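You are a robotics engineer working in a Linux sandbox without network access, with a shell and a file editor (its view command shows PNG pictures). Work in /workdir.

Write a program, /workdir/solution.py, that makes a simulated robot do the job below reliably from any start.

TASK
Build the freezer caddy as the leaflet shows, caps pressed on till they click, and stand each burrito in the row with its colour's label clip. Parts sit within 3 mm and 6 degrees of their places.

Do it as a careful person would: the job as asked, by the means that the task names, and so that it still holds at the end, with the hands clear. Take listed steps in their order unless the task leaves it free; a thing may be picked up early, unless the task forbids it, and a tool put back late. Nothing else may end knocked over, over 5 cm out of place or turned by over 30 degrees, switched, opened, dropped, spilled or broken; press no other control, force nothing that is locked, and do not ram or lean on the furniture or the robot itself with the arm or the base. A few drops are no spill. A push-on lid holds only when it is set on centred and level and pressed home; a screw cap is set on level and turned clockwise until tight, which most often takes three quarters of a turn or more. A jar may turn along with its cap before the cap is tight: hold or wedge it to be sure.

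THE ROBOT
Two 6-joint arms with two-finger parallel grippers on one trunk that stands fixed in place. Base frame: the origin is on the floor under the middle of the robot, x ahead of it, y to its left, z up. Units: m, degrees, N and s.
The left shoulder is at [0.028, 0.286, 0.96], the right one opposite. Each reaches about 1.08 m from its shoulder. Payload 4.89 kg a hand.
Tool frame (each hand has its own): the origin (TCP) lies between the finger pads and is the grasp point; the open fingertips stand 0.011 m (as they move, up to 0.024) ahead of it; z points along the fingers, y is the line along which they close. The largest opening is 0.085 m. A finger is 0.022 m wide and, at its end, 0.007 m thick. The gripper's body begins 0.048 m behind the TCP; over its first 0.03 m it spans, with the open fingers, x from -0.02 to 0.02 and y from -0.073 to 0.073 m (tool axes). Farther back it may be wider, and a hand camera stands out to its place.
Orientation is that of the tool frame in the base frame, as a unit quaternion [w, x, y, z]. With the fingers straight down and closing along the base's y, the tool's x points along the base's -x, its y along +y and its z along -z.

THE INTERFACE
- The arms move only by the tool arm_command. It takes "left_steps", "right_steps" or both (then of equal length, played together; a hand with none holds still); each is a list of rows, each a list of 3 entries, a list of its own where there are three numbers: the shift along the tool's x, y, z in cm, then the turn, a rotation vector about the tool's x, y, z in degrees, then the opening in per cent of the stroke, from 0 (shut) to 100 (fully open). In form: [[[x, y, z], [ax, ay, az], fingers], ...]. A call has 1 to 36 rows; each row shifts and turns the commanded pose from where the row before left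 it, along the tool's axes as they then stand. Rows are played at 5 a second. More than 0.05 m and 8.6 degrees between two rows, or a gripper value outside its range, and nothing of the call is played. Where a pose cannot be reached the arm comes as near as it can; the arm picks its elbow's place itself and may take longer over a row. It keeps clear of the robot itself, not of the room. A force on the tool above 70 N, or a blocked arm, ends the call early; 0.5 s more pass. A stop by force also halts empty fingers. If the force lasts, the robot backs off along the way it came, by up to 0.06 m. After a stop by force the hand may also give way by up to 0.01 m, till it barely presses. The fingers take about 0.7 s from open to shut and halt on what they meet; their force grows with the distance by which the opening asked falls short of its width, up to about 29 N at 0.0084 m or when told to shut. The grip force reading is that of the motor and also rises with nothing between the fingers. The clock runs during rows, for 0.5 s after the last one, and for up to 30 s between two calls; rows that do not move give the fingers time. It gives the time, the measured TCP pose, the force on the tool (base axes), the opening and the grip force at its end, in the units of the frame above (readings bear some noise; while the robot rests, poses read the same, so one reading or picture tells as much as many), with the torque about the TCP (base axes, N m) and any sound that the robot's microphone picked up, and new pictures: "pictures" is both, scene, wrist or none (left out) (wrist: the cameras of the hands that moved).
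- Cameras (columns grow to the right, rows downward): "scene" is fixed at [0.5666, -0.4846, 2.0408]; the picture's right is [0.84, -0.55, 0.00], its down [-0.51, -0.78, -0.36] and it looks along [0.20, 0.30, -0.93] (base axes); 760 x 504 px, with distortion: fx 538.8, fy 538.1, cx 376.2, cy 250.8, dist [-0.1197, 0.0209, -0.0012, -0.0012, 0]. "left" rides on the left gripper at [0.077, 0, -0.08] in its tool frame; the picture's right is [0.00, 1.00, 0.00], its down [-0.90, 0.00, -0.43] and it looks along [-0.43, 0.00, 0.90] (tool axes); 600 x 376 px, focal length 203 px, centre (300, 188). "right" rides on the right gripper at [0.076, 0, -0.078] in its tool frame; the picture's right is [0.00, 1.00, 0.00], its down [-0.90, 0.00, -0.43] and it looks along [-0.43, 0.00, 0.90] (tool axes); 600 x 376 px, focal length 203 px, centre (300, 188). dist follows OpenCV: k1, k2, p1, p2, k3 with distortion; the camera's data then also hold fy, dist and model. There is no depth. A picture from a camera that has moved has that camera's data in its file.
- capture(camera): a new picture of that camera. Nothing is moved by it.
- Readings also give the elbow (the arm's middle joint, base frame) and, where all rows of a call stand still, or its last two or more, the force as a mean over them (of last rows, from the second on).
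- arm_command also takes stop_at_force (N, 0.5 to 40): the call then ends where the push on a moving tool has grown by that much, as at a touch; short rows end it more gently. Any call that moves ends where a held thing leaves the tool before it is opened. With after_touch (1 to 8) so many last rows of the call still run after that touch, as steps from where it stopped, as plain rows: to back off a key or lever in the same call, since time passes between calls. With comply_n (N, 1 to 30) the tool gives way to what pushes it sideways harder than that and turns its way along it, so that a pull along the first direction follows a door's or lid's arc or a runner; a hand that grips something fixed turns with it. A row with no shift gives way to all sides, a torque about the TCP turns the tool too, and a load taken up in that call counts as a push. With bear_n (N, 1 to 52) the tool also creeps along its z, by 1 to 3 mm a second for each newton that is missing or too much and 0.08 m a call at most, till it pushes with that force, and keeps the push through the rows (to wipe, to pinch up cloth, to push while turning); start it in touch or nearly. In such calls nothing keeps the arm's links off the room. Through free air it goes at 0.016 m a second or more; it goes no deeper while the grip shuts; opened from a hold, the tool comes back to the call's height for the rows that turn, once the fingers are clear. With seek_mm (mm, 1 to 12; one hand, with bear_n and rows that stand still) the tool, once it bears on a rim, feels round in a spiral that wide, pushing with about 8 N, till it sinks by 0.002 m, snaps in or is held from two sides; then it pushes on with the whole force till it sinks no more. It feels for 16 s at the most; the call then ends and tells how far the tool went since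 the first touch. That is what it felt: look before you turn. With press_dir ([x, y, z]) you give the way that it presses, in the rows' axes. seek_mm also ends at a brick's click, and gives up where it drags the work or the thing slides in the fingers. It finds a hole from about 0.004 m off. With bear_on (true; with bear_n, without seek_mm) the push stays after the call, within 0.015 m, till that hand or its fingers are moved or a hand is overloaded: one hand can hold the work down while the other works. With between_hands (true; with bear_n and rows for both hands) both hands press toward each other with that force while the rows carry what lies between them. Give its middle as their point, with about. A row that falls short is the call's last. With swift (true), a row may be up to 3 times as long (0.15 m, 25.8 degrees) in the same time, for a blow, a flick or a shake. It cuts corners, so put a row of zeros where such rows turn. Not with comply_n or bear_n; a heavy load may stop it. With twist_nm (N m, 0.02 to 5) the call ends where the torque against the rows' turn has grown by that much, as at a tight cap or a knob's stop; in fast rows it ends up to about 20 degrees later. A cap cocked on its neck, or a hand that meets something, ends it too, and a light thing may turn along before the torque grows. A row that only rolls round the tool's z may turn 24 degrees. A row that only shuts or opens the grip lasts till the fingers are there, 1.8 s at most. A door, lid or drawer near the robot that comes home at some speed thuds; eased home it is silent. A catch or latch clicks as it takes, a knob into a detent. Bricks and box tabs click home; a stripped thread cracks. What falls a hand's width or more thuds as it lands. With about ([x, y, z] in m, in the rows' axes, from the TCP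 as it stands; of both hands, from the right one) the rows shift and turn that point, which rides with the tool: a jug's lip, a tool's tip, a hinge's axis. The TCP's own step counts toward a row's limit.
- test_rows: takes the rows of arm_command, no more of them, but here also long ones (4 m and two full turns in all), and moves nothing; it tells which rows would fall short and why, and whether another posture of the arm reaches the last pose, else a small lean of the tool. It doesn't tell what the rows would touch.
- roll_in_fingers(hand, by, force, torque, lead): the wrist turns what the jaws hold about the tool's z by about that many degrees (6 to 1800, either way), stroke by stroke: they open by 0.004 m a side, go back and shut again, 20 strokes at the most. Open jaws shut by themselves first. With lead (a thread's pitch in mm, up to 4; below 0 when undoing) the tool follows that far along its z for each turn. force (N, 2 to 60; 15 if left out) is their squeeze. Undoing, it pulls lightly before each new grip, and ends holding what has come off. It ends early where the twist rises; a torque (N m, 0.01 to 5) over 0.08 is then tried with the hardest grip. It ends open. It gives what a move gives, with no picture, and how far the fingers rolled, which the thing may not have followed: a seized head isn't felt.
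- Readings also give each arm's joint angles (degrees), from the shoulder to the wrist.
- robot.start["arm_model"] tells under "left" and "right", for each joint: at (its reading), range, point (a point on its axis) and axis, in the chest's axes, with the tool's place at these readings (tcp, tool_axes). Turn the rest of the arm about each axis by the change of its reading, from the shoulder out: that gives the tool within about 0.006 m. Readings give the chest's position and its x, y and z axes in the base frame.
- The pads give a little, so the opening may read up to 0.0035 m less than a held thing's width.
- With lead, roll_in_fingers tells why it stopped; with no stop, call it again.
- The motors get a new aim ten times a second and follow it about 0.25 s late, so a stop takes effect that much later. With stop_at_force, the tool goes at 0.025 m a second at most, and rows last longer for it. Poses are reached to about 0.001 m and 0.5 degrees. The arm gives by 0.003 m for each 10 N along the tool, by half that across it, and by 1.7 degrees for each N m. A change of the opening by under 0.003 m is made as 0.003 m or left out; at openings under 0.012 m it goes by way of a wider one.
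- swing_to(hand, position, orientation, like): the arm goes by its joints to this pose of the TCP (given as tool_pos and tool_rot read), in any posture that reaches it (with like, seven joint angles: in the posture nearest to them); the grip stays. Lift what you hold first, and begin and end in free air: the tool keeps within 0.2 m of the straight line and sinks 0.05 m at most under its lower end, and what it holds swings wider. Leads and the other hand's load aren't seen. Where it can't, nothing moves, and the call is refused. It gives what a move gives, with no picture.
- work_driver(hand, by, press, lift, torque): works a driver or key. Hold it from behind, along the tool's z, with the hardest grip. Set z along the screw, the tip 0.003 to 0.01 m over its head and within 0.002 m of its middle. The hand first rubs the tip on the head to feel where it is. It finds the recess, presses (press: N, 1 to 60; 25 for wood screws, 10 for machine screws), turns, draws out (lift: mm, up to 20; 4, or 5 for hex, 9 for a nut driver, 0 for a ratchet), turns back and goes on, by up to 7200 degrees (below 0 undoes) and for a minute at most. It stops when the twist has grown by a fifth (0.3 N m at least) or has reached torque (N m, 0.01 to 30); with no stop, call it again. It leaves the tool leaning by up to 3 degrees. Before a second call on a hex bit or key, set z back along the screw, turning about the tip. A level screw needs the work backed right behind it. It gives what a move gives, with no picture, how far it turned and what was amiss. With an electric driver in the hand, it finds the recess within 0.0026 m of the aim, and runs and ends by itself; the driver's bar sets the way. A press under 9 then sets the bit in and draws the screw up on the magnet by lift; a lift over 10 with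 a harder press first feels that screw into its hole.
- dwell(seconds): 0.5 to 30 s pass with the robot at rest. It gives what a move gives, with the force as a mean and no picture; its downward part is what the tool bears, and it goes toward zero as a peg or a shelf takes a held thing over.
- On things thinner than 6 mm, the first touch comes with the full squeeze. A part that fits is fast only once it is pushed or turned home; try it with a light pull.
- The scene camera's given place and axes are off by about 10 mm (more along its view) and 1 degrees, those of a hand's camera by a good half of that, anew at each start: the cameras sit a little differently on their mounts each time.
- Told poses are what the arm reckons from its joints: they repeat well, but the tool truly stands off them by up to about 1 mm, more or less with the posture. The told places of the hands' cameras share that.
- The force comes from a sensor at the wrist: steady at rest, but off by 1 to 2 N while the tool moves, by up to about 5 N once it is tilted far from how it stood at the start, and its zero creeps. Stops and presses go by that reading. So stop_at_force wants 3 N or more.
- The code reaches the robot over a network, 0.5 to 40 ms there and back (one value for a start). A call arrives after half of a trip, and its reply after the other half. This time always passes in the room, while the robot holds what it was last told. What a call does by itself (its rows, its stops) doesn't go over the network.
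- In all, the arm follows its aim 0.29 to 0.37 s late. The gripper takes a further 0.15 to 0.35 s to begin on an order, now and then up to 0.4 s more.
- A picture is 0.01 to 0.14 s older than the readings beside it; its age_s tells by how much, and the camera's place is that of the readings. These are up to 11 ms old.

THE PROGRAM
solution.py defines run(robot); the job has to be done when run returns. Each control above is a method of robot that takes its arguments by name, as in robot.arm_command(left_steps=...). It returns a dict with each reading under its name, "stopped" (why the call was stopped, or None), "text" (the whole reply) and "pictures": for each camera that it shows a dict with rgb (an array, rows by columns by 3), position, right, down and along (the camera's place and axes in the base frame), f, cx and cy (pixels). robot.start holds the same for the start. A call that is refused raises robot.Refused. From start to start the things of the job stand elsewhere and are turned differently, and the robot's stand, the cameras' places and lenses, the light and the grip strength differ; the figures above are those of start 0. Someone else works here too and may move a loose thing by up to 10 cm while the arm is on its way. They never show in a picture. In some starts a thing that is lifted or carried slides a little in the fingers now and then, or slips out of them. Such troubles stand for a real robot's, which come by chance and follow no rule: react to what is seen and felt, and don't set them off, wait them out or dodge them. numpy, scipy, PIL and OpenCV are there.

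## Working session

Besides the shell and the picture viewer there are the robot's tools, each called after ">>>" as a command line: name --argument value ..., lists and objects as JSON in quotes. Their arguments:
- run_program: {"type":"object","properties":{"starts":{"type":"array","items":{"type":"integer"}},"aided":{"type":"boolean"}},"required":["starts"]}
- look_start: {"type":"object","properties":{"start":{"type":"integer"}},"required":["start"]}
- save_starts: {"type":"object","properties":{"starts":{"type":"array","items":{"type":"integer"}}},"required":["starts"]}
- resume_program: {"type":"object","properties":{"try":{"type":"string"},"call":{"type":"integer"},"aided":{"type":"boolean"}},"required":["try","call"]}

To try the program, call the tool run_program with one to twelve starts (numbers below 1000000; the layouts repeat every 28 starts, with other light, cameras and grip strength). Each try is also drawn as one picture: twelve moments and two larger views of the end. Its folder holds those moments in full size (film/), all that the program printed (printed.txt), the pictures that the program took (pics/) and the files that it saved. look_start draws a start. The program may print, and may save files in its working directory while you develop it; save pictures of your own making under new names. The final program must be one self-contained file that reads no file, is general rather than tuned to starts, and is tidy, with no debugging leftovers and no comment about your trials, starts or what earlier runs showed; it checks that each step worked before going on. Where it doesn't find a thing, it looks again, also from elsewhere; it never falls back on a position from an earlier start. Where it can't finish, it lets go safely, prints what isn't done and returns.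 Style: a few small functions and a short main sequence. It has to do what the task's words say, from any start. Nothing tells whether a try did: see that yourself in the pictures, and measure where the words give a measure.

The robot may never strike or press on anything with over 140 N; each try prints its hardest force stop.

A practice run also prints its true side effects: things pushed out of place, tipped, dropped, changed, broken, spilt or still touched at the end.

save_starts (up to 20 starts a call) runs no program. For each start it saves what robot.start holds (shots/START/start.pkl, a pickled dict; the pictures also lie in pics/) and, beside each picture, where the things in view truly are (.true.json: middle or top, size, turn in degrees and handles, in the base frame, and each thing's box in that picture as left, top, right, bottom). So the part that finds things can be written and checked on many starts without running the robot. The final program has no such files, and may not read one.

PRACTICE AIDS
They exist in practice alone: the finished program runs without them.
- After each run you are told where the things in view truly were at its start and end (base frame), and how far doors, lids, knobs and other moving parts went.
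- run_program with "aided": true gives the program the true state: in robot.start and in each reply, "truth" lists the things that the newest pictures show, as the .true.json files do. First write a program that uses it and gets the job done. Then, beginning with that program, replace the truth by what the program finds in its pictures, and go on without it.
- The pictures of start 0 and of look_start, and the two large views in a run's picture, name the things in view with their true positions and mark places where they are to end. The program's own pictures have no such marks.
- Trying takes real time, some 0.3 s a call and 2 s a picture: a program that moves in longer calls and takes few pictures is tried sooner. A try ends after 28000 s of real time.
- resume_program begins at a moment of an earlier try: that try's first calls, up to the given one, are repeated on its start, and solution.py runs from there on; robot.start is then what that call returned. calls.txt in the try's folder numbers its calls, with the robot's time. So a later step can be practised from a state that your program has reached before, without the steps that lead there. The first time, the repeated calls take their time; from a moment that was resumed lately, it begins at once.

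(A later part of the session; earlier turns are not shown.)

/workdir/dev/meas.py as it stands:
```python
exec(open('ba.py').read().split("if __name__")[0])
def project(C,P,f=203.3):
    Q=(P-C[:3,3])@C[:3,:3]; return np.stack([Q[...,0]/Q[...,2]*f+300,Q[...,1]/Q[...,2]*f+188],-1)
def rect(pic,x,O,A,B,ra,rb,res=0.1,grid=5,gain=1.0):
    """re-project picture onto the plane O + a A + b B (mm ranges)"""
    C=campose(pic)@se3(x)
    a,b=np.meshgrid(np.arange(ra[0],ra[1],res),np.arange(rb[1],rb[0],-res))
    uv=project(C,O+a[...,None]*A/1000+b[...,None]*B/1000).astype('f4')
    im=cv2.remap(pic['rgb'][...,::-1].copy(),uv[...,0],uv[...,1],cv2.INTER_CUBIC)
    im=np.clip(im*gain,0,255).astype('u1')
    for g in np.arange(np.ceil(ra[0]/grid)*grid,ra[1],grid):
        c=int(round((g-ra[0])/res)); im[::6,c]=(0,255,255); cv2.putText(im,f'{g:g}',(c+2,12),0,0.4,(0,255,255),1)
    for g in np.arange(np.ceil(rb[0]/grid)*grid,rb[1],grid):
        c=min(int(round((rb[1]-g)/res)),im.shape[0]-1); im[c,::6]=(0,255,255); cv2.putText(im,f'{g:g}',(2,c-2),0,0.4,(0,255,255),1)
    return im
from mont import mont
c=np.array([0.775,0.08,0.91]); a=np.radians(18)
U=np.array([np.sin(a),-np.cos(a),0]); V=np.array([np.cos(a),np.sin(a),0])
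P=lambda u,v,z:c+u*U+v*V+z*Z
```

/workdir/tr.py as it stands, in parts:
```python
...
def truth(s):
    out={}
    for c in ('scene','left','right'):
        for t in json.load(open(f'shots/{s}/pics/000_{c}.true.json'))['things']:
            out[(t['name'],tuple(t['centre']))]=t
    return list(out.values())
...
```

```bash
cd /workdir/runs/007*; grep  "^hover\|^fix\|^insert\|^  d=\|STOP\|UNRE\|ound" printed.txt | cut -c1-170; ls pics | grep png | tail -22| tr '\n' ' '
```

```text
hover left 11.9 e [ 0.1 -0.1 -0.2] [-0.23 -0.12  0.18] q3 29.6 F [-0.6, 0.1, 0.2] [-0.01, -0.1, 0.02] 0.0041 25.8 
fix left 12.9 e [ 0.1 -0.1 -0.3] [-0.23 -0.12 -0.23] q3 29.6 F [-0.2, -0.1, 0.3] [0.0, -0.05, 0.04] 0.0041 25.6 
fix left 14.0 e [-0.   0.3  0.7] [0.46 0.24 0.18] q3 27.8 F [0.4, -0.6, -0.5] [0.07, 0.04, -0.01] 0.0041 25.8 
STOP stopped in row 14 (left hand): the force on the tool changed
insert left 20.7 e [-0.  -0.1  3.8] [-0.11 -0.35  0.18] q3 41.0 F [-0.1, 0.3, 1.1] [-0.04, -0.06, 0.02] 0.0041 26.0 
hover left 38.1 e [0.2 0.4 0.1] [-0.02  0.16  0.18] q3 57.5 F [-0.3, 0.6, -0.3] [-0.08, -0.06, 0.03] 0.0041 26.0 
fix left 39.2 e [0.1 0.5 0.2] [-0.02 -0.41 -0.39] q3 58.0 F [-0.1, -0.2, -0.1] [0.03, -0.02, 0.03] 0.0041 25.8 
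fix left 40.2 e [-0.6 -0.1 -0.2] [0.07 0.09 0.18] q3 57.7 F [0.6, 0.7, -0.2] [-0.1, 0.06, -0.01] 0.0041 25.8 
STOP stopped in row 14 (left hand): the force on the tool changed
insert left 44.0 e [ 0.1 -0.2  4.7] [-0.14 -0.19  0.18] q3 65.2 F [-0.6, 0.2, 0.7] [-0.04, -0.06, 0.03] 0.0041 25.8 
hover left 59.6 e [ 0.6  0.  -0.3] [ 0.3   0.   -0.18] q3 48.9 F [-0.1, -0.8, 2.0] [0.06, 0.1, 0.0] 0.0041 26.7 
fix left 60.6 e [-0.4 -0.1 -0.3] [-0.26  0.02  0.04] q3 48.5 F [0.2, -1.3, 1.1] [0.15, 0.1, 0.03] 0.0041 26.6 
fix left 61.7 e [0.6 0.4 0.9] [ 0.41 -0.12  0.38] q3 49.0 F [0.1, -0.4, 1.2] [0.02, 0.08, 0.01] 0.0041 26.3 
STOP stopped in row 14 (left hand): the force on the tool changed
insert left 68.4 e [-0.  -0.2  4.1] [-0.24 -0.09  0.03] q3 55.5 F [0.2, -0.4, 2.1] [0.02, 0.05, 0.01] 0.0041 26.9 
hover left 88.1 e [0.1 0.1 0.6] [-0.06 -0.36 -0.31] q3 61.7 F [0.1, -0.2, -0.3] [0.05, 0.01, 0.01] 0.0041 26.3 
fix left 89.1 e [ 0.2  0.1 -0.3] [-0.04  0.23  0.26] q3 61.3 F [0.1, 0.0, 0.1] [-0.01, -0.01, 0.01] 0.0041 26.1 
fix left 90.2 e [ 0.2 -0.  -0.3] [-0.04  0.23  0.26] q3 61.3 F [-0.1, -0.1, 0.2] [0.0, -0.04, 0.0] 0.0041 26.7 
insert left 93.7 e [ 0.1 -0.   4. ] [-0.08 -0.24 -0.2 ] q3 68.8 F [-0.8, 0.3, 6.1] [0.01, 0.11, 0.03] 0.0041 26.5 
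hover right 114.5 e [ 0.2  0.2 -0.5] [-0.01  0.06  0.11] q3 46.5 F [0.8, -1.0, 1.5] [0.13, 0.15, 0.08] 0.0041 26.8 
fix right 115.6 e [0.3 0.2 0.3] [-0.01  0.06  0.11] q3 46.4 F [0.7, -1.5, 1.4] [0.18, 0.14, 0.1] 0.0041 26.2 
fix right 116.6 e [0.3 0.2 0.3] [-0.01  0.06  0.11] q3 46.4 F [0.6, -1.4, 1.5] [0.17, 0.13, 0.1] 0.0041 26.7 
insert right 122.6 e [ 0.  -0.1  3.9] [-0.36 -0.45 -0.31] q3 54.2 F [0.8, -0.9, 6.9] [0.06, 0.18, 0.09] 0.0041 26.8 
hover right 142.1 e [-0.3 -0.1 -0.2] [ 0.23  0.34 -0.28] q3 52.0 F [0.8, -1.2, 1.3] [0.15, 0.15, 0.1] 0.0041 26.3 
fix right 143.1 e [ 0.5  0.1 -0.2] [-0.35 -0.21 -0.06] q3 52.5 F [0.0, -0.8, 1.2] [0.1, 0.04, 0.08] 0.0041 26.5 
fix right 144.2 e [-0.4  0.5  0.5] [0.23 0.22 0.31] q3 52.0 F [0.6, -1.0, 0.6] [0.13, 0.13, 0.07] 0.0041 26.4 
STOP stopped in row 14 (right hand): the force on the tool change
insert right 147.9 e [-0.1 -0.1  4.1] [-0.01 -0.29 -0.14] q3 59.2 F [0.6, -1.0, 2.1] [0.12, 0.13, 0.09] 0.0041 27.0 
UNREACH right [ 3.11185066 66.9026899   0.         58.60156443 61.06804578 73.21678845] -0.008951371043509737
    if m<0.004 or abs(q[5])>172: print('UNREACH',h,q,m); s.save(); raise SystemError('unreach')
039_left.png 041_left.png 048_left.png 051_left.png 058_left.png 061_right.png 063_left.png 064_right.png 072_left.png 075_left.png 083_left.png 085_left.png 093_right.png 096_right.png 104_right.png 106_left.png 108_right.png 109_left.png 117_right.png 120_right.png 127_right.png 129_right.png 
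```

```bash
cd /workdir; ls; ls dev runs; cat dev/lib0.py; cat dev/kin.py
```

```text
dev
pics
runs
shots
solution.py
start0
tr.py
v
dev:
ba.py
cal3.pkl
e1.py
e2.py
e3.py
kin.py
lib0.py
m1.py
m2.py
m3.py
m4.py
m5.py
meas.py
mont.py
par3.pkl
t1.py
t2.py

runs:
003_start22
004_start3
005_start3
006_start3
007_start3
import numpy as np, cv2, pickle, time
from scipy.spatial.transform import Rotation as Rot
def unit(v):
    v=np.asarray(v,float); return v/np.linalg.norm(v)
def pose(p,R):
    T=np.eye(4); T[:3,:3]=R; T[:3,3]=p; return T
def frame(z,x):
    z=unit(z); x=np.asarray(x,float); x=unit(x-z*(x@z)); return np.column_stack([x,np.cross(z,x),z])
def tool(r,h):
    w,x,y,z=r[h+'_tool_rot']; return pose(r[h+'_tool_pos'],Rot.from_quat([x,y,z,w]).as_matrix())
def rows_between(A,B,g,step=0.04,ang=8.0):
    rv=Rot.from_matrix(A[:3,:3].T@B[:3,:3]).as_rotvec(); d=B[:3,3]-A[:3,3]
    n=int(max(1,np.ceil(np.linalg.norm(d)/step),np.ceil(np.degrees(np.linalg.norm(rv))/ang)))
    out=[]
    for i in range(n):
        R=A[:3,:3]@Rot.from_rotvec(rv*i/n).as_matrix()
        out.append([(R.T@d/n*100).tolist(),np.degrees(rv/n).tolist(),g])
    return out

exec_marker=0
STILL=[[0,0,0],[0,0,0]]
class Bot:
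    def __init__(s,robot):
        s.robot=robot; s.r=robot.start; s.g={h:min(100,s.r[h+'_finger_gap']/0.00085) if s.r[h+'_finger_force']<5 else 0 for h in ('left','right')}; s.log=[]; s.cmd={h:s.T(h) for h in s.g}
    def T(s,h): return tool(s.r,h)
    def go(s,h,B,g=None,step=0.04,settle=1,tag='',sync=True,**kw):
        if sync: s.cmd[h]=s.T(h)
        q,m=ik(h,B)
        if m<0.004 or abs(q[5])>172: print('UNREACH',h,q,m); s.save(); raise SystemError('unreach')
        if g is not None: s.g[h]=g
        rows=rows_between(s.cmd[h],B,s.g[h],step)+[STILL+[s.g[h]]]*settle
        s.cmd[h]=B
        for i in range(0,len(rows),36):
            s.r=s.robot.arm_command(**{h+'_steps':rows[i:i+36]},**kw)
            if s.r['stopped']: print('STOP',s.r['stopped'][:60]); s.cmd[h]=s.T(h); break
        E=np.linalg.inv(B)@s.T(h)
        ex={k:v for k,v in s.r.items() if not k.startswith(('left','right','chest','stopped')) and k not in('text','pictures','truth','time_s','stopped')}
        print(tag,h,s.r['time_s'],'e',np.round((s.T(h)[:3,3]-B[:3,3])*1000,1),np.round(np.degrees(Rot.from_matrix(E[:3,:3]).as_rotvec()),2),'q3',s.r[h+'_joint angles'][3],'F',s.r[h+'_wrist_force'],s.r[h+'_wrist_torque'],s.r[h+'_finger_gap'],s.r[h+'_finger_force'],ex or '')
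        return s.r
    def grip(s,h,g,n=1):
        s.g[h]=g; s.r=s.robot.arm_command(**{h+'_steps':[STILL+[g]]*n})
        print('grip',h,g,s.r['time_s'],s.r[h+'_finger_gap'],s.r[h+'_finger_force'],s.r[h+'_wrist_force'],s.r[h+'_tool_pos'])
    def snap(s,h,tag=''):
        r=s.robot.capture(camera=h)
        s.log.append(dict(tag=tag,cam=h,pic=r['pictures'][h],r={k:v for k,v in s.r.items() if k!='pictures'},truth=r.get('truth')))
        return r
    def save(s): pickle.dump(s.log,open('log.pkl','wb'))
CAM=pose([0.077,0,-0.08],np.column_stack([[0,1,0],[-0.9027,0,-0.4303],[-0.4303,0,0.9027]]))
def aim(target,dist,d,fingers,off=12):
    """tool pose: camera sees target at dist along d, off degrees from its axis away from the fingers"""
    d=unit(d); dn=unit(np.asarray(fingers,float)-d*(d@fingers)); o=np.radians(off)
    al=d*np.cos(o)+dn*np.sin(o); dn=dn*np.cos(o)-d*np.sin(o)
    return pose(np.asarray(target)-d*dist,np.column_stack([np.cross(dn,al),dn,al]))@np.linalg.inv(CAM)
def rz(a): return Rot.from_euler('z',a,degrees=True).as_matrix()
Z=np.array([0,0,1.])
def ori(head,tilt=0,side=0):
    """tool with the camera behind (opposite head, deg), fingers tilted toward head"""
    return rz(head)@Rot.from_euler('xy',[side,-tilt],degrees=True).as_matrix()@np.diag([-1.,1,-1])
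UPPER,FORE,WRIST,SIDE,HAND=0.425,0.392,0.1,0.134,0.242
def ik(h,T):
    """joint angles (deg) and stretch margin (m) for tool poses T (...,4,4)"""
    s=1 if h=='left' else -1
    z=T[...,:3,2]; W=T[...,:3,3]-HAND*z-np.array([0.06,s*0.42,0.96])
    d=np.hypot(W[...,0],W[...,1]); hd=np.arctan2(W[...,1],W[...,0])+s*np.arcsin(SIDE/d)
    r=np.stack([np.cos(hd),np.sin(hd),0*hd],-1); n=np.stack([-np.sin(hd),np.cos(hd),0*hd],-1)
    a=np.cross(z,n); a/=np.linalg.norm(a,axis=-1,keepdims=True)
    P=W-WRIST*a; pr=(P*r).sum(-1); pz=P[...,2]; L=np.hypot(pr,pz)
    q3=np.arccos(np.clip((L*L-UPPER**2-FORE**2)/(2*UPPER*FORE),-1,1))
    q2=np.arctan2(pr,pz)-np.arctan2(FORE*np.sin(q3),UPPER+FORE*np.cos(q3))
    q4=q2+q3-np.arctan2(-a[...,2],(a*r).sum(-1))
    q5=np.arccos(-s*(z*n).sum(-1))
    x=T[...,:3,0]; q6=s*np.arctan2((np.cross(z,-a)*x).sum(-1),(-a*x).sum(-1))*-1
    return np.degrees(np.stack([-s*hd,q2,q3,q4,q5,q6],-1)),UPPER+FORE-L
```

```bash
cd /workdir; cat dev/e3.py; cat dev/m2.py; cat tr.py; cat dev/mont.py
```

```text
def run(robot):
    b=Bot(robot)
    a=np.radians(17.75); HD=17.75
    U=np.array([np.sin(a),-np.cos(a),0]); V=np.array([np.cos(a),np.sin(a),0])
    C={'right':np.array([0.7761,0.0808,0.9105]),'left':np.array([0.7751,0.0803,0.9103])}
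    P=lambda h,u,v,z:C[h]+(u*U+v*V+z*Z)/1000
    other=lambda h:'left' if h=='right' else 'right'
    park=lambda h:b.go(h,pose([0.5,0.3 if h=='left' else -0.3,1.2],ori(0)),tag='park')
    def lookout(h,tag,target=(0,0,70)):
        sg=1 if h=='left' else -1
        T=aim(P(h,*target),0.27,V*0.75+U*sg*0.66-Z*0.35,Z,8)
        b.go(h,T,tag='lookout'); b.snap(h,tag)
    def move(h,src,dst,hd0,hd1,tilt,g0,tag,free,look=True,up=75,g1=None):
        R0=ori(HD+hd0,tilt); R1=ori(HD+hd1,tilt)
        p=P(h,*src); q=P(h,*dst)
        b.go(h,pose([*p[:2],1.06],R0),g=g0,tag=tag); b.go(h,pose(p+Z*0.04,R0),tag='pre'); b.snap(h,tag+' pre')
        b.go(h,pose(p,R0),step=0.02,tag='down'); b.grip(h,0); b.snap(h,tag+' grasp')
        b.go(h,pose([*p[:2],1.06],R0),step=0.02,tag='lift')
        b.go(h,pose([*q[:2],1.06],R1),tag='carry')
        b.go(h,pose(q+Z*free/1000,R1),step=0.02,tag='hover'); b.go(h,pose(q+Z*free/1000,R1),tag='fix'); b.go(h,pose(q+Z*free/1000,R1),tag='fix'); b.snap(h,tag+' hover')
        if look: lookout(other(h),tag+' seen')
        if tag.startswith(('cap','clip')):
            for d in np.arange(free-2,-6,-2):
                r=b.go(h,pose(q+Z*d/1000,R1),step=0.002,settle=2,tag=f'  d={d}',sync=False)
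                if r[h+'_wrist_force'][2]>28: break
        else:
            r=b.go(h,pose(q-Z*0.004,R1),step=0.005,settle=0,tag='insert',stop_at_force=8)
        print(r['text'] if tag in('side1','cap1') else '')
        b.snap(h,tag+' in')
        if look: b.snap(other(h),tag+' in seen')
        b.grip(h,g1 or g0); T=b.cmd[h].copy(); T[2,3]=1.06; b.go(h,T,step=0.02,tag='out')
        if look: park(other(h))
    move('left',(-225,30,60),(0,56,64),-90,-90,0,25,'side1',65)
    move('left',(-225,-20,60),(0,-56,64),-90,-90,0,25,'side2',65,False)
    move('left',(-225,-70,60),(84,0,64),-90,0,20,25,'end1',65)
    move('left',(-225,-120,60),(-84,0,64),-90,0,0,25,'end2',65,False)
    park('left')
    move('right',(225,-70,60),(-28,0,64),90,0,20,25,'short1',65)
    move('right',(225,-20,60),(28,0,64),90,0,20,25,'short2',65,False)
    move('right',(225,30,60),(0,0,64),-90,-90,-30,25,'long',65)
    park('right')
    move('left',(-89.3,-147.8,26),(-86,58,26+72),0,0,0,45,'cap1',16)
    move('left',(-22.3,-172.3,26),(-86,-58,26+72),0,0,0,45,'cap2',16,False)
    park('left')
    h='right'
    p=np.array([0.6655,-0.0605,0.91+0.046]); R0=ori(36); R1=ori(HD+90); q=P(h,0,-56,46+45)
    b.go(h,pose([*p[:2],1.06],R0),g=22); b.go(h,pose(p+Z*0.04,R0)); b.snap(h,'clip pre')
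    b.go(h,pose(p,R0),step=0.02,tag='down'); b.grip(h,0); b.snap(h,'clip grasp')
    b.go(h,pose([*p[:2],1.06],R0),step=0.02,tag='lift')
    spot=np.array([0.70,0.0,1.14])
    for hd in (55,145,100):
        b.go(h,pose(spot,ori(hd)))
        T=aim(spot-Z*0.035,0.14,[0.82,-0.574,0.15],[0.574,0.82,0],3)
        T=aim(spot-Z*0.035,0.17,[0.82,-0.574,0.0],Z,8)
        b.go('left',T,g=100); b.snap('left','clip shown')
        T[:3,3]-=T[:3,2]*0.08; b.go('left',T)
    park('left')
    b.go(h,pose([*q[:2],1.06],R1)); b.go(h,pose(q+Z*0.034,R1),step=0.02); b.go(h,pose(q+Z*0.034,R1),tag='fix'); b.snap(h,'clip hover')
    for d in np.arange(32,-20,-2):
        r=b.go(h,pose(q+Z*d/1000,R1),step=0.002,settle=2,tag=f'  d={d}',sync=False)
        if r[h+'_wrist_force'][2]>28: break
    b.grip(h,25); b.go(h,pose([*q[:2],1.06],R1)); park(h)
    for h in ('left','right'):
        lookout(h,'end'); park(h)
    b.snap('scene'); b.save()
exec(open('meas.py').read())
import itertools
def block(x0,x1,y0,y1,z0,z1): return np.array(list(itertools.product((x0,x1),(y0,y1),(z0,z1))),float)
def lathe(prof,x=0,y=0,n=24):
    a=np.arange(n)*2*np.pi/n
    return np.vstack([np.column_stack([x+r*np.cos(a),y+r*np.sin(a),z+0*a]) for r,z in prof])
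def xf(T,P): return P@T[:3,:3].T+T[:3,3]
def samples(pieces,T,C,sp=3):
    out=[]; hulls=[]
    for k,Vv in enumerate(pieces):
        Q=xf(np.linalg.inv(C)@T,Vv)
        if Q[:,2].min()<0.01: hulls.append(None); continue
        uv=project(C,xf(T,Vv)); idx=cv2.convexHull(uv.astype('f4'),returnPoints=False)[:,0]; hulls.append(uv[idx].astype('f4'))
        cen=uv.mean(0)
        for i,j in zip(idx,np.roll(idx,-1)):
            d=uv[j]-uv[i]; l=np.hypot(*d); n=np.array([d[1],-d[0]])/l
            if n@(uv[i]-cen)<0: n=-n
            m=max(1,int(min(l,900)/sp))
            for w in (np.arange(m)+0.5)/m: out.append((k,i,j,w,*n))
    S=np.array(out); uv=project(C,xf(T,pts(pieces,S))); ok=(uv>4).all(1)&(uv<[595,371]).all(1)
    for s in np.flatnonzero(ok):
        q=uv[s]+2*S[s,4:6]
        ok[s]=all(h is None or k==S[s,0] or cv2.pointPolygonTest(h,tuple(q),True)<-1.5 for k,h in enumerate(hulls))
    return S[ok]
def pts(pieces,S):
    off=np.cumsum([0]+[len(p) for p in pieces]); A=np.vstack(pieces); k=off[S[:,0].astype(int)]
    return A[k+S[:,1].astype(int)]*(1-S[:,3:4])+A[k+S[:,2].astype(int)]*S[:,3:4]
def search(ch,uv,n,R):
    t=np.arange(-R-1,R+1.01,0.25); g=0
    for o in (-1,0,1):
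        q=uv[:,None]+t[None,:,None]*n[:,None]+o*n[:,None,::-1]*[1,-1]
        g=g+cv2.remap(ch,q[...,0].astype('f4'),q[...,1].astype('f4'),cv2.INTER_CUBIC)/3
    d=g[:,:-6]-g[:,6:]; tt=t[3:-3]; i=d[:,1:-1].argmax(1)+1; r=np.arange(len(i))
    a,b,c_=d[r,i-1],d[r,i],d[r,i+1]
    return tt[i]+0.25*np.clip(0.5*(a-c_)/np.minimum(a-2*b+c_,-1e-9),-1,1),b
def gmask(pic):
    g=cv2.blur(pic['rgb'].mean(2),(3,3))<50; g[:205]=0
    return cv2.dilate(cv2.morphologyEx(g.astype('u1'),cv2.MORPH_OPEN,np.ones((9,9))),np.ones((13,13)))
def fit(par,free,views,build,chan,thr,Rs=(5,3,2,1.5,1.5),draw=None,mask=gmask):
    """build(par,i)->(pieces,T,C)"""
    chs=[chan(v['rgb'].astype('f4')) for v in views]; ms=[mask(v) for v in views]
    for R in Rs:
        obs=[]
        for i,v in enumerate(views):
            pc,T,C=build(par,i); S=samples(pc,T,C); uv=project(C,xf(T,pts(pc,S)))
            t,s=search(chs[i],uv,S[:,4:6],R); ok=(s>thr)&(ms[i][uv[:,1].astype(int),uv[:,0].astype(int)]==0)
            obs.append((S[ok],(uv+t[:,None]*S[:,4:6])[ok]))
        def res(x):
            p=dict(par); p.update(zip(free,x)); r=[]
            for i,(S,q) in enumerate(obs):
                pc,T,C=build(p,i); r.append(((project(C,xf(T,pts(pc,S)))-q)*S[:,4:6]).sum(1)+p.get('bias',0))
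            return np.r_[np.concatenate(r),(x-x0)*0.02]
        x0=np.array([par[k] for k in free],float)
        s=least_squares(res,x0,loss='cauchy',f_scale=R/5); par.update(zip(free,s.x))
    r=res(s.x); sd=np.sqrt(np.diag(np.linalg.inv(s.jac.T@s.jac)))*0.3
    print('n',len(r),'med',np.median(abs(r)).round(3),' '.join(f'{k}={par[k]:.2f}({e:.2f})' for k,e in zip(free,sd)))
    if draw:
        ims=[]
        for i,(S,q) in enumerate(obs):
            pc,T,C=build(par,i); im=cv2.resize(views[i]['rgb'][...,::-1],None,fx=2,fy=2,interpolation=cv2.INTER_CUBIC); uv=project(C,xf(T,pts(pc,S))); e=((uv-q)*S[:,4:6]).sum(1)+par.get('bias',0)
            for p_,e_ in zip(uv,e): cv2.circle(im,tuple(np.round(p_*2+0.5).astype(int)),1,(0,255,0) if abs(e_)<0.4 else (0,0,255) if e_>0 else (255,0,0),-1)
            ims.append(im)
        mont(ims[:draw],'../v/a.png',2,0.75,False)
    return par
def base(p):
    pc=[block(-100,100,-72,72,0,p['th'])]
    for sx,sy in itertools.product((-1,1),(-1,1)):
        x,y=sx*p['px'],sy*p['py']; w=p['pw']; ch=p['ch']
        pc.append(np.vstack([block(x-w,x+w,y-w,y+w,p['th'],p['ph']-5),block(x-w+ch,x+w-ch,y-w+ch,y+w-ch,p['ph']-5,p['ph'])]))
        r=p['pr']; pc.append(lathe([(r,p['ph']),(r,p['top']-p['dome']),(r*0.87,p['top']-p['dome']*0.5),(r*0.5,p['top']-p['dome']*0.134),(0.01,p['top'])],sx*p['gx'],sy*p['gy']))
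    return [v/1000 for v in pc]
def mount(p,h): return se3(np.r_[[p[h+k]/1000 for k in 'xyz'],[np.radians(p[h+k]) for k in 'abc']])
if __name__=='__main__':
    L=pickle.load(open('../runs/005_start3/log.pkl','rb')); X=pickle.load(open('cal3.pkl','rb'))
    L=[l for l in L if l['tag'] in ('cal','post')]
    par=dict(th=8,px=85,py=56,pw=8,ch=1,ph=72,pr=4,top=81,dome=4,gx=85,gy=56,bx=0,by=0,bz=0,ba=0,bias=0,lx=0,ly=0,lz=0)
    for h in X:
        par.update({h+k:v for k,v in zip('xyzabc',np.r_[X[h][:3]*1000,np.degrees(X[h][3:6])])})
    def build(p,i):
        h=L[i]['cam']; o=np.array([p['lx'],p['ly'],p['lz']])*(h=='left')
        return base(p),pose(c+(np.array([p['bx'],p['by'],p['bz']])+o)/1000,rz(-72+p['ba'])),campose(L[i]['pic'])@mount(p,h)
    free=[k for k in par]
    fit(par,free,[l['pic'] for l in L],build,lambda im:-im.mean(2),12,draw=6)
    pickle.dump(par,open('par3.pkl','wb'))
import json,pickle,numpy as np
def truth(s):
    out={}
    for c in ('scene','left','right'):
        for t in json.load(open(f'shots/{s}/pics/000_{c}.true.json'))['things']:
            out[(t['name'],tuple(t['centre']))]=t
    return list(out.values())
def start(s): return pickle.load(open(f'shots/{s}/start.pkl','rb'))
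import sys,cv2,numpy as np
def mont(files,out,cols=2,scale=1.0,flip=True):
    ims=[]
    for f in files:
        im=cv2.imread(f) if isinstance(f,str) else f
        if flip and im.shape[1]==600: im=im[::-1,::-1].copy()
        im=cv2.resize(im,None,fx=scale,fy=scale,interpolation=cv2.INTER_CUBIC)
        if isinstance(f,str): cv2.putText(im,f.split('/')[-1][:-4],(5,18),0,0.6,(0,255,255),2)
        ims.append(im)
    H=max(i.shape[0] for i in ims); W=max(i.shape[1] for i in ims)
    ims=[np.pad(i,((0,H-i.shape[0]),(0,W-i.shape[1]),(0,0))) for i in ims]
    while len(ims)%cols: ims.append(ims[0]*0)
    cv2.imwrite(out,np.vstack([np.hstack(ims[i:i+cols]) for i in range(0,len(ims),cols)]))
if __name__=='__main__':
    mont(sys.argv[4:],sys.argv[1],int(sys.argv[2]),float(sys.argv[3]))
```

View /workdir/start0/pics/000_scene.png

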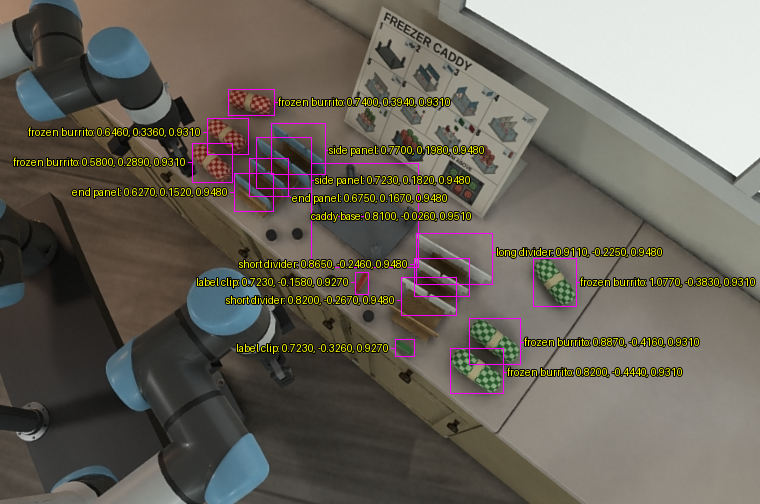

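```bash
cd /workdir; tail -30 runs/007_start3/printed.txt; tail -20 runs/007_start3/calls.txt; ls runs/007_start3/pics | head -80; python3 -c "
from tr import *
for t in truth(3): print(t)"
```

```text
short2 right 131.9 e [-0.  -0.   0.2] [ 0.47  0.12 -0.01] q3 35.0 F [-0.3, 0.3, 1.0] [-0.08, -0.08, -0.01] 0.0208 0.0 
pre right 133.1 e [ 0.5 -0.  -0.1] [-0.32 -0.    0.13] q3 42.0 F [0.0, -0.1, 0.6] [-0.03, -0.03, -0.01] 0.0208 0.0 
down right 134.4 e [-0.6 -0.3  0.1] [0.24 0.   0.03] q3 48.4 F [-0.7, -0.1, 0.9] [-0.04, -0.14, -0.06] 0.0208 0.0 
grip right 0 135.7 0.0041 25.8 [-0.1, -0.2, 1.0] [0.825, -0.1399, 0.9706]
lift right 137.6 e [-0.  -0.  -0.5] [-0.1   0.11  0.09] q3 33.8 F [-0.6, -0.1, 0.5] [-0.03, -0.11, -0.05] 0.0041 27.0 
carry right 140.8 e [0.3 0.1 1.1] [-0.35 -0.21 -0.06] q3 49.8 F [0.8, -1.3, 0.8] [0.17, 0.13, 0.11] 0.0041 26.2 
hover right 142.1 e [-0.3 -0.1 -0.2] [ 0.23  0.34 -0.28] q3 52.0 F [0.8, -1.2, 1.3] [0.15, 0.15, 0.1] 0.0041 26.3 
fix right 143.1 e [ 0.5  0.1 -0.2] [-0.35 -0.21 -0.06] q3 52.5 F [0.0, -0.8, 1.2] [0.1, 0.04, 0.08] 0.0041 26.5 
fix right 144.2 e [-0.4  0.5  0.5] [0.23 0.22 0.31] q3 52.0 F [0.6, -1.0, 0.6] [0.13, 0.13, 0.07] 0.0041 26.4 
STOP stopped in row 14 (right hand): the force on the tool change
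insert right 147.9 e [-0.1 -0.1  4.1] [-0.01 -0.29 -0.14] q3 59.2 F [0.6, -1.0, 2.1] [0.12, 0.13, 0.09] 0.0041 27.0 

grip right 25 149.2 0.0208 0.1 [0.4, -0.9, 1.3] [0.7845, 0.054, 0.9745]
out right 151.1 e [-0.3  0.1 -0.5] [0. 0. 0.] q3 50.2 F [0.4, -0.8, 0.0] [0.11, 0.02, 0.07] 0.0208 0.0 
UNREACH right [ 3.11185066 66.9026899   0.         58.60156443 61.06804578 73.21678845] -0.008951371043509737
Traceback (most recent call last):
  File "solution.py", line 113, in run
    move('right',(225,30,60),(0,0,64),-90,-90,-30,25,'long',65)
    ~~~~^^^^^^^^^^^^^^^^^^^^^^^^^^^^^^^^^^^^^^^^^^^^^^^^^^^^^^^
  File "solution.py", line 89, in move
    b.go(h,pose([*p[:2],1.06],R0),g=g0,tag=tag); b.go(h,pose(p+Z*0.04,R0),tag='pre'); b.snap(h,tag+' pre')
    ~~~~^^^^^^^^^^^^^^^^^^^^^^^^^^^^^^^^^^^^^^^
  File "solution.py", line 29, in go
    if m<0.004 or abs(q[5])>172: print('UNREACH',h,q,m); s.save(); raise SystemError('unreach')
                                                                   ^^^^^^^^^^^^^^^^^^^^^^^^^^^^
SystemError: unreach
90 122.7 s capture
91 124.3 s arm_command
92 126.2 s arm_command
93 128.6 s arm_command
94 131.9 s arm_command
95 133.1 s arm_command
96 133.2 s capture
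97 134.4 s arm_command
98 135.7 s arm_command
99 135.7 s capture
100 137.6 s arm_command
101 140.8 s arm_command
102 142.1 s arm_command
103 143.1 s arm_command
104 144.2 s arm_command
105 144.2 s capture
106 147.9 s arm_command
107 148.0 s capture
108 149.2 s arm_command
109 151.1 s arm_command
000_left.json
000_left.png
000_right.json
000_right.png
000_scene.json
000_scene.png
003_left.json
003_left.png
007_left.json
007_left.png
014_left.json
014_left.png
017_right.json
017_right.png
019_left.json
019_left.png
020_right.json
020_right.png
028_left.json
028_left.png
031_left.json
031_left.png
039_left.json
039_left.png
041_left.json
041_left.png
048_left.json
048_left.png
051_left.json
051_left.png
058_left.json
058_left.png
061_right.json
061_right.png
063_left.json
063_left.png
064_right.json
064_right.png
072_left.json
072_left.png
075_left.json
075_left.png
083_left.json
083_left.png
085_left.json
085_left.png
093_right.json
093_right.png
096_right.json
096_right.png
104_right.json
104_right.png
106_left.json
106_left.png
108_right.json
108_right.png
109_left.json
109_left.png
117_right.json
117_right.png
120_right.json
120_right.png
127_right.json
127_right.png
129_right.json
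129_right.png
{'name': 'caddy base', 'centre': [0.775, 0.08, 0.951], 'size': [0.2, 0.144, 0.081], 'yaw': -72.0, 'tilt': 0, 'foot_top_z': [0.91, 0.991], 'box': [336, 230, 434, 313]}
{'name': 'side panel', 'centre': [0.687, 0.288, 0.948], 'size': [0.161, 0.004, 0.06], 'yaw': -72.0, 'tilt': 0, 'foot_top_z': [0.918, 0.978], 'box': [441, 230, 541, 262]}
{'name': 'end panel', 'centre': [0.592, 0.258, 0.948], 'size': [0.105, 0.004, 0.06], 'yaw': -72.0, 'tilt': 0, 'foot_top_z': [0.918, 0.978], 'box': [454, 194, 534, 221]}
{'name': 'short divider', 'centre': [0.777, -0.155, 0.948], 'size': [0.128, 0.004, 0.06], 'yaw': -72.0, 'tilt': 0, 'foot_top_z': [0.918, 0.978], 'box': [260, 259, 314, 292]}
{'name': 'side panel', 'centre': [0.735, 0.304, 0.948], 'size': [0.161, 0.004, 0.06], 'yaw': -72.0, 'tilt': 0, 'foot_top_z': [0.918, 0.978], 'box': [442, 243, 537, 278]}
{'name': 'end panel', 'centre': [0.64, 0.273, 0.948], 'size': [0.105, 0.004, 0.06], 'yaw': -72.0, 'tilt': 0, 'foot_top_z': [0.918, 0.978], 'box': [454, 214, 530, 241]}
{'name': 'short divider', 'centre': [0.825, -0.14, 0.948], 'size': [0.128, 0.004, 0.06], 'yaw': -72.0, 'tilt': 0, 'foot_top_z': [0.918, 0.978], 'box': [269, 278, 320, 305]}
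{'name': 'long divider', 'centre': [0.872, -0.125, 0.948], 'size': [0.184, 0.004, 0.06], 'yaw': -72.0, 'tilt': 0, 'foot_top_z': [0.918, 0.978], 'box': [266, 283, 337, 320]}
{'name': 'label clip', 'centre': [0.665, -0.061, 0.927], 'size': [0.04, 0.01, 0.034], 'yaw': -144.0, 'tilt': 0, 'foot_top_z': [0.91, 0.944], 'box': [321, 219, 336, 241]}
{'name': 'frozen burrito', 'centre': [0.543, 0.403, 0.931], 'size': [0.042, 0.042, 0.11], 'yaw': 18.0, 'tilt': 90, 'foot_top_z': [0.91, 0.952], 'box': [527, 162, 600, 196]}
{'name': 'frozen burrito', 'centre': [0.611, 0.442, 0.931], 'size': [0.042, 0.042, 0.11], 'yaw': 19.0, 'tilt': 90, 'foot_top_z': [0.91, 0.952], 'box': [531, 192, 600, 224]}
{'name': 'frozen burrito', 'centre': [0.746, 0.484, 0.931], 'size': [0.042, 0.042, 0.11], 'yaw': 3.0, 'tilt': 90, 'foot_top_z': [0.91, 0.952], 'box': [525, 246, 584, 267]}
{'name': 'label clip', 'centre': [0.979, -0.184, 0.927], 'size': [0.04, 0.01, 0.034], 'yaw': -133.0, 'tilt': 0, 'foot_top_z': [0.91, 0.944], 'box': [273, 316, 287, 328]}
{'name': 'frozen burrito', 'centre': [0.781, -0.346, 0.931], 'size': [0.042, 0.042, 0.11], 'yaw': 11.0, 'tilt': 90, 'foot_top_z': [0.91, 0.952], 'box': [202, 258, 234, 282]}
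{'name': 'frozen burrito', 'centre': [0.852, -0.31, 0.931], 'size': [0.042, 0.042, 0.11], 'yaw': -161.0, 'tilt': 90, 'foot_top_z': [0.91, 0.952], 'box': [207, 277, 251, 303]}
{'name': 'frozen burrito', 'centre': [1.044, -0.239, 0.931], 'size': [0.042, 0.042, 0.11], 'yaw': -179.0, 'tilt': 90, 'foot_top_z': [0.91, 0.952], 'box': [259, 324, 281, 331]}
```

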